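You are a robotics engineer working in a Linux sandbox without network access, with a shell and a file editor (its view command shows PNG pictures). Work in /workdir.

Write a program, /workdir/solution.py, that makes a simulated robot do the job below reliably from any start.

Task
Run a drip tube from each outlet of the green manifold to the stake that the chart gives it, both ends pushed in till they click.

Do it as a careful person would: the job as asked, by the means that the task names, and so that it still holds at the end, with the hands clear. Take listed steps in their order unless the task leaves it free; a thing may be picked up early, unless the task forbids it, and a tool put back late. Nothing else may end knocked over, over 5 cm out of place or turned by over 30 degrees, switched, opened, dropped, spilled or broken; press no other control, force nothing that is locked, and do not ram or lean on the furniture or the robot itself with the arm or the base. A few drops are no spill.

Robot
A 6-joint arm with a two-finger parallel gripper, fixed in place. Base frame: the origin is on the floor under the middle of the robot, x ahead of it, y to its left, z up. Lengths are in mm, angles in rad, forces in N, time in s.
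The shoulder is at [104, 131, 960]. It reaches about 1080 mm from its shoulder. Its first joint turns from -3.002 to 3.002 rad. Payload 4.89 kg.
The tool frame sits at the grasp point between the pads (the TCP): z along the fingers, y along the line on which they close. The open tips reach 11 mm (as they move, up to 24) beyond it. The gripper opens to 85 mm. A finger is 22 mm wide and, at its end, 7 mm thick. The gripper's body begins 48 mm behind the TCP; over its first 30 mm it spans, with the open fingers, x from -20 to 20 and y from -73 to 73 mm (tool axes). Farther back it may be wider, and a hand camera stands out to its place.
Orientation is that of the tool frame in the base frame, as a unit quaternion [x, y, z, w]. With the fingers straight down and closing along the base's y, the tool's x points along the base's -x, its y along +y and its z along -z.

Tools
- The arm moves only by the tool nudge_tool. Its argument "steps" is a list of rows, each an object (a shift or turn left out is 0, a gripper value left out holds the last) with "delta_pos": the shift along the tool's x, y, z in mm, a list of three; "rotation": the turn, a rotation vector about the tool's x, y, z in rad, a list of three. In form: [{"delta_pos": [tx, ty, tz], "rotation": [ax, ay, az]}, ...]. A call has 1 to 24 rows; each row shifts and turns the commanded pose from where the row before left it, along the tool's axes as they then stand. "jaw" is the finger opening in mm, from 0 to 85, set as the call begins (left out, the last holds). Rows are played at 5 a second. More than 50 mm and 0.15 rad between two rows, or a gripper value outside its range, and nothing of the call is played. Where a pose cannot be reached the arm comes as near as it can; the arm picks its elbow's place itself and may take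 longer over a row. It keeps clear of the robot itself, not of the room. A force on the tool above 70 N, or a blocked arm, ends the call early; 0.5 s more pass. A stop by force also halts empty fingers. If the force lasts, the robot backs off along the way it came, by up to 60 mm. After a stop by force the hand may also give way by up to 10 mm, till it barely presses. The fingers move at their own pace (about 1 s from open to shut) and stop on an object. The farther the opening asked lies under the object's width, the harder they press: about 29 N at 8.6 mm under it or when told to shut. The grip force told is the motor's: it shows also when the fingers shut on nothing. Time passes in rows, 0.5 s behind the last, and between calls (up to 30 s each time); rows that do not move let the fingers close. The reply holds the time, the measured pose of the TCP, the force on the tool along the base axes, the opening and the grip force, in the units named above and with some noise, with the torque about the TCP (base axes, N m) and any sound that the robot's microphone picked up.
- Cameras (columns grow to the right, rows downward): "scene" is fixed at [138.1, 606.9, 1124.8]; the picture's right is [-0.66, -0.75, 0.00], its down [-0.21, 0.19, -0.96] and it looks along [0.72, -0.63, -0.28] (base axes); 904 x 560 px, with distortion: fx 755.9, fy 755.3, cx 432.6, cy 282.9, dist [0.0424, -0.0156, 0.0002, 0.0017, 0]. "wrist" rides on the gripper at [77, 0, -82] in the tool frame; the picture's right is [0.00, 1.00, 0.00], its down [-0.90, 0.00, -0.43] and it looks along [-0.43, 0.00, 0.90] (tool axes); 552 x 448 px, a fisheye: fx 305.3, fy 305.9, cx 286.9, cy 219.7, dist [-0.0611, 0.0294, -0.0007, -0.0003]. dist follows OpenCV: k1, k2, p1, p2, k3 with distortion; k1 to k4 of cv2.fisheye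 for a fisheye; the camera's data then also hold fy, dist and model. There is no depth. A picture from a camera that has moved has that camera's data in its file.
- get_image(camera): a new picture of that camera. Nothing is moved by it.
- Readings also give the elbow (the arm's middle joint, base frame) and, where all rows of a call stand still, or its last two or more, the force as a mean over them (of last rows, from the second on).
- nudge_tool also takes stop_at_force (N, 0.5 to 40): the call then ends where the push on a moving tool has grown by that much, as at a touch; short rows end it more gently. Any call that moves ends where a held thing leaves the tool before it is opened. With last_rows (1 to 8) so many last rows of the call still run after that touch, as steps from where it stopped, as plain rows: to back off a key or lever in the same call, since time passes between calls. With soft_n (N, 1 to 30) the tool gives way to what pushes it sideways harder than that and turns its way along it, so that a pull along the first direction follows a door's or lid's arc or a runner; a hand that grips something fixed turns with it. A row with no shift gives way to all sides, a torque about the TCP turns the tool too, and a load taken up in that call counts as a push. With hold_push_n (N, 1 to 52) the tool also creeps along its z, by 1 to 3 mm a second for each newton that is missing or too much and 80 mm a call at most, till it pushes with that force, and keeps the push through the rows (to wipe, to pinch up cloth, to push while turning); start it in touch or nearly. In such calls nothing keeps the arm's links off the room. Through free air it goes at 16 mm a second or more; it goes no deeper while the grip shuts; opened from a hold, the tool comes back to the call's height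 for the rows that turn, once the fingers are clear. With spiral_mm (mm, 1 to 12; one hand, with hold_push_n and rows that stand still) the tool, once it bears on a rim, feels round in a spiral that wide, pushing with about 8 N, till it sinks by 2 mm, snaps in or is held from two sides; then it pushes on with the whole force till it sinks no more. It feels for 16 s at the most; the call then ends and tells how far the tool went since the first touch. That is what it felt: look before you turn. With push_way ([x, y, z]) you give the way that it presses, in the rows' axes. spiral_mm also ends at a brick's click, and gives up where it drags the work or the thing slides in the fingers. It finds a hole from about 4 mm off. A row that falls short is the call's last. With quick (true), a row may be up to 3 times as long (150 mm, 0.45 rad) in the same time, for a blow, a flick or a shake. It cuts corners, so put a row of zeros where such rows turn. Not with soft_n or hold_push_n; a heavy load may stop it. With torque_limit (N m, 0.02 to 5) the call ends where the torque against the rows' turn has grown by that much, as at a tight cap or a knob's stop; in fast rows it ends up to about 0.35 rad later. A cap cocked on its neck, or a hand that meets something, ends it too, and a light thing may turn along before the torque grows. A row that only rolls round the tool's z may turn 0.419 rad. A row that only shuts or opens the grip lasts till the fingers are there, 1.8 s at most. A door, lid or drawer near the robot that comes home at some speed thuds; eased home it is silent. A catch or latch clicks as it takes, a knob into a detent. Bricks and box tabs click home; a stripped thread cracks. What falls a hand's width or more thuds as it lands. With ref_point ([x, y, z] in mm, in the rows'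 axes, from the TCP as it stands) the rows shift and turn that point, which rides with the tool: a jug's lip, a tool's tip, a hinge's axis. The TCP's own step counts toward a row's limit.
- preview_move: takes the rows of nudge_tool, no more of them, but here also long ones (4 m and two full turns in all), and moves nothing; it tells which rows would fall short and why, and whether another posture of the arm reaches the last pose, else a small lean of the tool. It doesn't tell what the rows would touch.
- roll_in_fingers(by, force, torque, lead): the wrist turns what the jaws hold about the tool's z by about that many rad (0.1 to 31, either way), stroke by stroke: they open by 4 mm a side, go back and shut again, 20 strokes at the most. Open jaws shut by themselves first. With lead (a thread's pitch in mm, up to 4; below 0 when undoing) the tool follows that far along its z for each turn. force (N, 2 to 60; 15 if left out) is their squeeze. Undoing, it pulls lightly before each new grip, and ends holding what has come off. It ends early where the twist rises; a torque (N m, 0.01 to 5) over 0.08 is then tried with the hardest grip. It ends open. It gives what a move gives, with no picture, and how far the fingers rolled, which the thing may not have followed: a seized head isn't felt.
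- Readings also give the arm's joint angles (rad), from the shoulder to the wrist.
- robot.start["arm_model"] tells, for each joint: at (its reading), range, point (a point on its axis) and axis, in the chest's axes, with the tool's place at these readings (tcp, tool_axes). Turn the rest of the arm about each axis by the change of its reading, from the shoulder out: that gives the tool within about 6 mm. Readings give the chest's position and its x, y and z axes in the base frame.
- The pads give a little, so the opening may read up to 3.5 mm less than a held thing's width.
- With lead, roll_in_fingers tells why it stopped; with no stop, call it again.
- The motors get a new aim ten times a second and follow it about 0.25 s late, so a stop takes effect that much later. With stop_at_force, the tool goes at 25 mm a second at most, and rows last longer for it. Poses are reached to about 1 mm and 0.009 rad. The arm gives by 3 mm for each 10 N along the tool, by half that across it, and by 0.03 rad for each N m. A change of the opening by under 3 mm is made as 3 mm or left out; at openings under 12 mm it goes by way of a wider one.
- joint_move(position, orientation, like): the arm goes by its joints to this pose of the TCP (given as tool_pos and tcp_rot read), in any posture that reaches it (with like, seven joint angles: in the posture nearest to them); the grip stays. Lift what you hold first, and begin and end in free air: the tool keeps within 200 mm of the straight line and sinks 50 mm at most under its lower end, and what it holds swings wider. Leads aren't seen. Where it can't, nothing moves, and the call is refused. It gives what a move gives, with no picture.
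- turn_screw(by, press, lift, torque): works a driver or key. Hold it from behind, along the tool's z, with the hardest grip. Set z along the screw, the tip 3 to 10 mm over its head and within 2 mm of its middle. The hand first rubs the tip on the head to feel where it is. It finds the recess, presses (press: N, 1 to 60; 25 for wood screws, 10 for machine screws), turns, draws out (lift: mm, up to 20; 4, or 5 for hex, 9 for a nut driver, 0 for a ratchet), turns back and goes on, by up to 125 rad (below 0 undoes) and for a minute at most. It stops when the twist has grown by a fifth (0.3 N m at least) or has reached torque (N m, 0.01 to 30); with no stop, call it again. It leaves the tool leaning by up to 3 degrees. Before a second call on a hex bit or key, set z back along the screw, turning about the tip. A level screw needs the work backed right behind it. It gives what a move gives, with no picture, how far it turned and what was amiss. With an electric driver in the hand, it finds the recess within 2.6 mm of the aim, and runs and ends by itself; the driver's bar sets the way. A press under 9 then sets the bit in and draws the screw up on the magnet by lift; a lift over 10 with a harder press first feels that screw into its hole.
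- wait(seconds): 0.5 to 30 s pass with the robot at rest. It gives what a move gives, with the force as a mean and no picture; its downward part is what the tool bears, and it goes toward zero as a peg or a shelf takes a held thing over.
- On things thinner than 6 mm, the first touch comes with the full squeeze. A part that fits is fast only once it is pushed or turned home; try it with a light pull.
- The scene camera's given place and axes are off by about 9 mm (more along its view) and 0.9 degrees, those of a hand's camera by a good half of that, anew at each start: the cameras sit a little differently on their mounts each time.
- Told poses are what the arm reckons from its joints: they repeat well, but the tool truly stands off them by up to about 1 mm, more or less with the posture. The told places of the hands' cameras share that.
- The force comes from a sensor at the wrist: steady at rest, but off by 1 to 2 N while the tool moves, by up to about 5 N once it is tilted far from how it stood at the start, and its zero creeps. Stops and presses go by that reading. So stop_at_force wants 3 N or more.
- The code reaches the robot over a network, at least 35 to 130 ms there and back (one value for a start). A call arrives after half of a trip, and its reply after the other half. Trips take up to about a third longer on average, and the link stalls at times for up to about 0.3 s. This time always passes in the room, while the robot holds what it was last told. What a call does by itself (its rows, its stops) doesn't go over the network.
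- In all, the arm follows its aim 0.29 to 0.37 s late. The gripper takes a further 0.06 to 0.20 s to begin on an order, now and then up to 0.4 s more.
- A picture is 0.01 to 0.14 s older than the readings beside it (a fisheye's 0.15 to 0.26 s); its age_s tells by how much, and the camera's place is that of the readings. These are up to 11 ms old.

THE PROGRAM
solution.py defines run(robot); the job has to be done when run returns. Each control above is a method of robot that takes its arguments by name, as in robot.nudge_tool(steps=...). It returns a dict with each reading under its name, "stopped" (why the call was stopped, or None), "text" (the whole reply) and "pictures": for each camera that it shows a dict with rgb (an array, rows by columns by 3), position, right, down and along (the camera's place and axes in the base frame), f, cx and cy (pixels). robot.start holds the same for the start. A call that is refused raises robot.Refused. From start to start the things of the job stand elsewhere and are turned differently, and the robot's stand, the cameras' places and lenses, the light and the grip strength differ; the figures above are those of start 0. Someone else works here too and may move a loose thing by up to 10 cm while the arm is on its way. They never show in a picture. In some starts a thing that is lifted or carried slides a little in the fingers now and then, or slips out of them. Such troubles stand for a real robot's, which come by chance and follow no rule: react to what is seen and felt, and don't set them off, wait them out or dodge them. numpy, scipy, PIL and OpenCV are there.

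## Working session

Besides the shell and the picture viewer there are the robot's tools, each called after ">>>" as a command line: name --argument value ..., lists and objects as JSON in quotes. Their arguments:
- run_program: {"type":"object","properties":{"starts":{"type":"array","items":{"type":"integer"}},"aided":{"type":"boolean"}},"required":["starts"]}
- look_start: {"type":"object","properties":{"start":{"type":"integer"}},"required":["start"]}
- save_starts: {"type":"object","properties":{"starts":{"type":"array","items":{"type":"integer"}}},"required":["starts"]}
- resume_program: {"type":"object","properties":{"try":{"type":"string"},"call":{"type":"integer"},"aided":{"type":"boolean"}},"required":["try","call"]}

Start 0 reads:
time: 0.0
tool_pos: [559.7, -27.7, 1078.9]
tcp_rot: [0.0, 1.0, 0.0, 0.0]
contact_force: [0.0, 0.0, 0.0]
wrist_torque: [0.0, 0.0, 0.0]
opening: 85.3
grip_force: 0.0
joint angles: [-0.326, -0.01, 0.0, 1.745, 1.735, 1.571, -0.326]
elbow: [57.9, 7.8, 1384.9]
chest position: [-0.1, -0.1, 959.9]
chest axes: [[1.0, 0.0, 0.0], [0.0, 1.0, 0.0], [0.0, 0.0, 1.0]]
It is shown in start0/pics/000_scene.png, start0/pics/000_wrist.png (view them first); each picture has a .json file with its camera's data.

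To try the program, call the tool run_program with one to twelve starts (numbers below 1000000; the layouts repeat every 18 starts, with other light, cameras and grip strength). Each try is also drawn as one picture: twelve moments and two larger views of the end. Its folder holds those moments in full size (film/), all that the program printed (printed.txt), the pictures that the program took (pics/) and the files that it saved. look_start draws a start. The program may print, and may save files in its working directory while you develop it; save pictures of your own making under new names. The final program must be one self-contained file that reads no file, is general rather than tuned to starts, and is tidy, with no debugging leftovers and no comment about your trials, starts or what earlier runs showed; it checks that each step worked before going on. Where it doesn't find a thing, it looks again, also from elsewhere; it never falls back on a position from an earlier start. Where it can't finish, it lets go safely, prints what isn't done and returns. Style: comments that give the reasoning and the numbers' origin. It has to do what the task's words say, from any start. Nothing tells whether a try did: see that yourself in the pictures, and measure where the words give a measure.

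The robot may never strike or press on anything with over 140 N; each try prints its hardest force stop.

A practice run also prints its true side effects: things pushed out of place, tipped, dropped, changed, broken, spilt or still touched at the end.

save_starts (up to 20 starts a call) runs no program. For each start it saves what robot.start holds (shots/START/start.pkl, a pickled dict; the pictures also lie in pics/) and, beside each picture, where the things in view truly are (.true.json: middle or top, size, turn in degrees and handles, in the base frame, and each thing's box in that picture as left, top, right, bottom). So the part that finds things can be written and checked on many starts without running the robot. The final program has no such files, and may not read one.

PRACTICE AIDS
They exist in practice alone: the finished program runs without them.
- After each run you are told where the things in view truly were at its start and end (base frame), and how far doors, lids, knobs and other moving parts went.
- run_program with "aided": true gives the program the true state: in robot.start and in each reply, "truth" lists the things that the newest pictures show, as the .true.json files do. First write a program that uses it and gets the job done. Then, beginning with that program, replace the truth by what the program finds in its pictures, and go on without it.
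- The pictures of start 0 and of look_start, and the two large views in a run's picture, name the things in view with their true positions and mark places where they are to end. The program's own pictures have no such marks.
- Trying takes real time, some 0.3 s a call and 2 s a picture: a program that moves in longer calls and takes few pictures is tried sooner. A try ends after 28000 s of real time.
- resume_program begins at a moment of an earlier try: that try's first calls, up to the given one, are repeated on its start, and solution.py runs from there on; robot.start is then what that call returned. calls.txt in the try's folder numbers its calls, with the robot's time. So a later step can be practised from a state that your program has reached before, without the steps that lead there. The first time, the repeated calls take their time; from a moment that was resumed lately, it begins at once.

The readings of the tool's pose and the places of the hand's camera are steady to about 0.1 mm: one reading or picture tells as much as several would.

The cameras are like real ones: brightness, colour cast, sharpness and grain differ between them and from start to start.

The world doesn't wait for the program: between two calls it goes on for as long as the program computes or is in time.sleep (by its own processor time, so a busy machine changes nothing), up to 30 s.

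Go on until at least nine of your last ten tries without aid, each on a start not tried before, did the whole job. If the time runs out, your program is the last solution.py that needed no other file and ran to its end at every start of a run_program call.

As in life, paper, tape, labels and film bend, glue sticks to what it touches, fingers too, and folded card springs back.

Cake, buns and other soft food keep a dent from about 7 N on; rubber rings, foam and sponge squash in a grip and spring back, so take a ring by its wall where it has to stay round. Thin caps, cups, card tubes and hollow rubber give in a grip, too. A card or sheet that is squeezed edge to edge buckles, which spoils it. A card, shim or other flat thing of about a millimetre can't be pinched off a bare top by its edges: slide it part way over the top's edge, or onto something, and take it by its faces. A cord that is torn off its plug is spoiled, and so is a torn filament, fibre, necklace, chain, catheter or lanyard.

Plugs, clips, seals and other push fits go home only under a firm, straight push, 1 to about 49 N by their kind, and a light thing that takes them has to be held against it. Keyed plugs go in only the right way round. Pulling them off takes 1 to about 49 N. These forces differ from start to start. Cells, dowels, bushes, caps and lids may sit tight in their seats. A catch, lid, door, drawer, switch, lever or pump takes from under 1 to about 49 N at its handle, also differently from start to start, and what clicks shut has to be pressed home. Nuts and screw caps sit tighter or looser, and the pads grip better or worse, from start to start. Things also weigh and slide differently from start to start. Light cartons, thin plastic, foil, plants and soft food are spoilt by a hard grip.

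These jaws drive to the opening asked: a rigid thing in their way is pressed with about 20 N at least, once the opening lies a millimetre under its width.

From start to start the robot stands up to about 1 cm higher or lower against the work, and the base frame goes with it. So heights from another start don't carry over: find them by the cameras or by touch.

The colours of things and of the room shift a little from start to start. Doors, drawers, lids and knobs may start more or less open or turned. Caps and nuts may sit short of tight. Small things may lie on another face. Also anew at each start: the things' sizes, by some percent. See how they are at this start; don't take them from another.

```bash
cd /workdir; ls -laR . | head -50; cat start0/pics/*.json; nproc; free -g; python3 -c "import cv2, scipy, numpy; print(cv2.__version__, scipy.__version__, numpy.__version__)"; pip list 2>/dev/null
```

```text
.:
total 16
drwxr-xr-x  4 agent agent 4096 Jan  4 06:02 .
drwxr-xr-x 22 root  root  4096 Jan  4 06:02 ..
drwxr-xr-x  2 agent agent 4096 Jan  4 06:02 pics
drwxr-xr-x  3 agent agent 4096 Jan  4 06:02 start0

./pics:
total 8
drwxr-xr-x 2 agent agent 4096 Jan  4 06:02 .
drwxr-xr-x 4 agent agent 4096 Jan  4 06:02 ..

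./start0:
total 12
drwxr-xr-x 3 agent agent 4096 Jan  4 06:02 .
drwxr-xr-x 4 agent agent 4096 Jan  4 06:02 ..
drwxr-xr-x 2 agent agent 4096 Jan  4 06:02 pics

./start0/pics:
total 984
drwxr-xr-x 2 agent agent   4096 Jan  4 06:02 .
drwxr-xr-x 3 agent agent   4096 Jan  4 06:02 ..
-rw-r--r-- 1 agent agent    275 Jan  1  1970 000_scene.json
-rw-r--r-- 1 agent agent 653279 Jan  1  1970 000_scene.png
-rw-r--r-- 1 agent agent    271 Jan  1  1970 000_wrist.json
-rw-r--r-- 1 agent agent 335799 Jan  1  1970 000_wrist.png
{"position": [138.1, 606.9, 1124.8], "right": [-0.6611, -0.7503, 0.0], "down": [-0.2117, 0.1866, -0.9593], "along": [0.7198, -0.6343, -0.2822], "f": 755.9, "cx": 432.6, "cy": 282.9, "fy": 755.3, "dist": [0.0424, -0.0156, 0.0002, 0.0017, 0], "model": "radial", "age_s": 0.104}{"position": [483.2, -28.7, 1160.0], "right": [-0.0012, 1.0, 0.0005], "down": [0.9031, 0.0008, 0.4294], "along": [0.4294, 0.0009, -0.9031], "f": 305.3, "cx": 286.9, "cy": 219.7, "fy": 305.9, "dist": [-0.0611, 0.0294, -0.0007, -0.0003], "model": "fisheye", "age_s": 0.217}2
               total        used        free      shared  buff/cache   available
Mem:               3           0           3           0           0           3
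Swap:              0           0           0
4.12.0 1.16.1 2.3.5
```

View /workdir/start0/pics/000_scene.png

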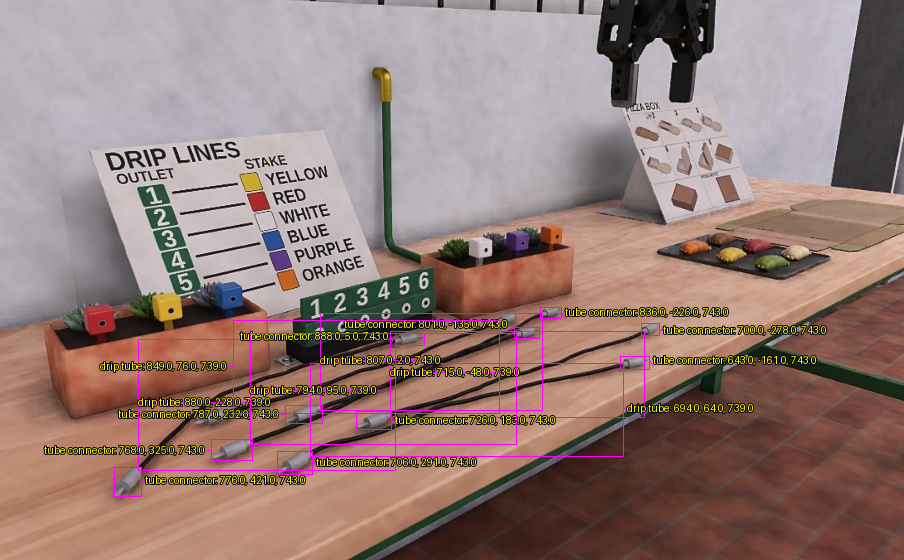

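View /workdir/start0/pics/000_wrist.png

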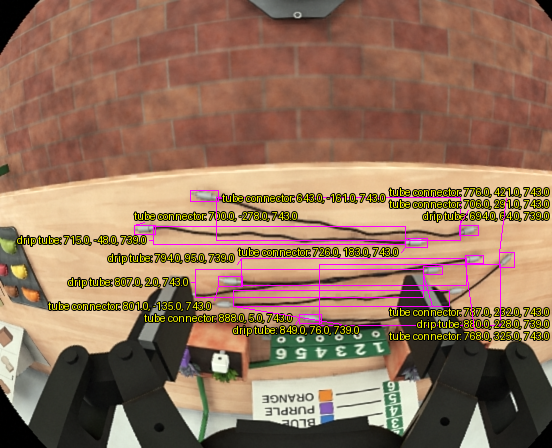

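>>> save_starts --starts '[0,1,2,3,4,5,6,7,8,9,10,11,12,13,14,15,16,17]'

```text
shots/0: start.pkl, pics/000_scene.true.json, pics/000_wrist.true.json
shots/1: start.pkl, pics/000_scene.true.json, pics/000_wrist.true.json
shots/2: start.pkl, pics/000_scene.true.json, pics/000_wrist.true.json
shots/3: start.pkl, pics/000_scene.true.json, pics/000_wrist.true.json
shots/4: start.pkl, pics/000_scene.true.json, pics/000_wrist.true.json
shots/5: start.pkl, pics/000_scene.true.json, pics/000_wrist.true.json
shots/6: start.pkl, pics/000_scene.true.json, pics/000_wrist.true.json
shots/7: start.pkl, pics/000_scene.true.json, pics/000_wrist.true.json
shots/8: start.pkl, pics/000_scene.true.json, pics/000_wrist.true.json
shots/9: start.pkl, pics/000_scene.true.json, pics/000_wrist.true.json
shots/10: start.pkl, pics/000_scene.true.json, pics/000_wrist.true.json
shots/11: start.pkl, pics/000_scene.true.json, pics/000_wrist.true.json
shots/12: start.pkl, pics/000_scene.true.json, pics/000_wrist.true.json
shots/13: start.pkl, pics/000_scene.true.json, pics/000_wrist.true.json
shots/14: start.pkl, pics/000_scene.true.json, pics/000_wrist.true.json
shots/15: start.pkl, pics/000_scene.true.json, pics/000_wrist.true.json
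shots/16: start.pkl, pics/000_scene.true.json, pics/000_wrist.true.json
shots/17: start.pkl, pics/000_scene.true.json, pics/000_wrist.true.json
```

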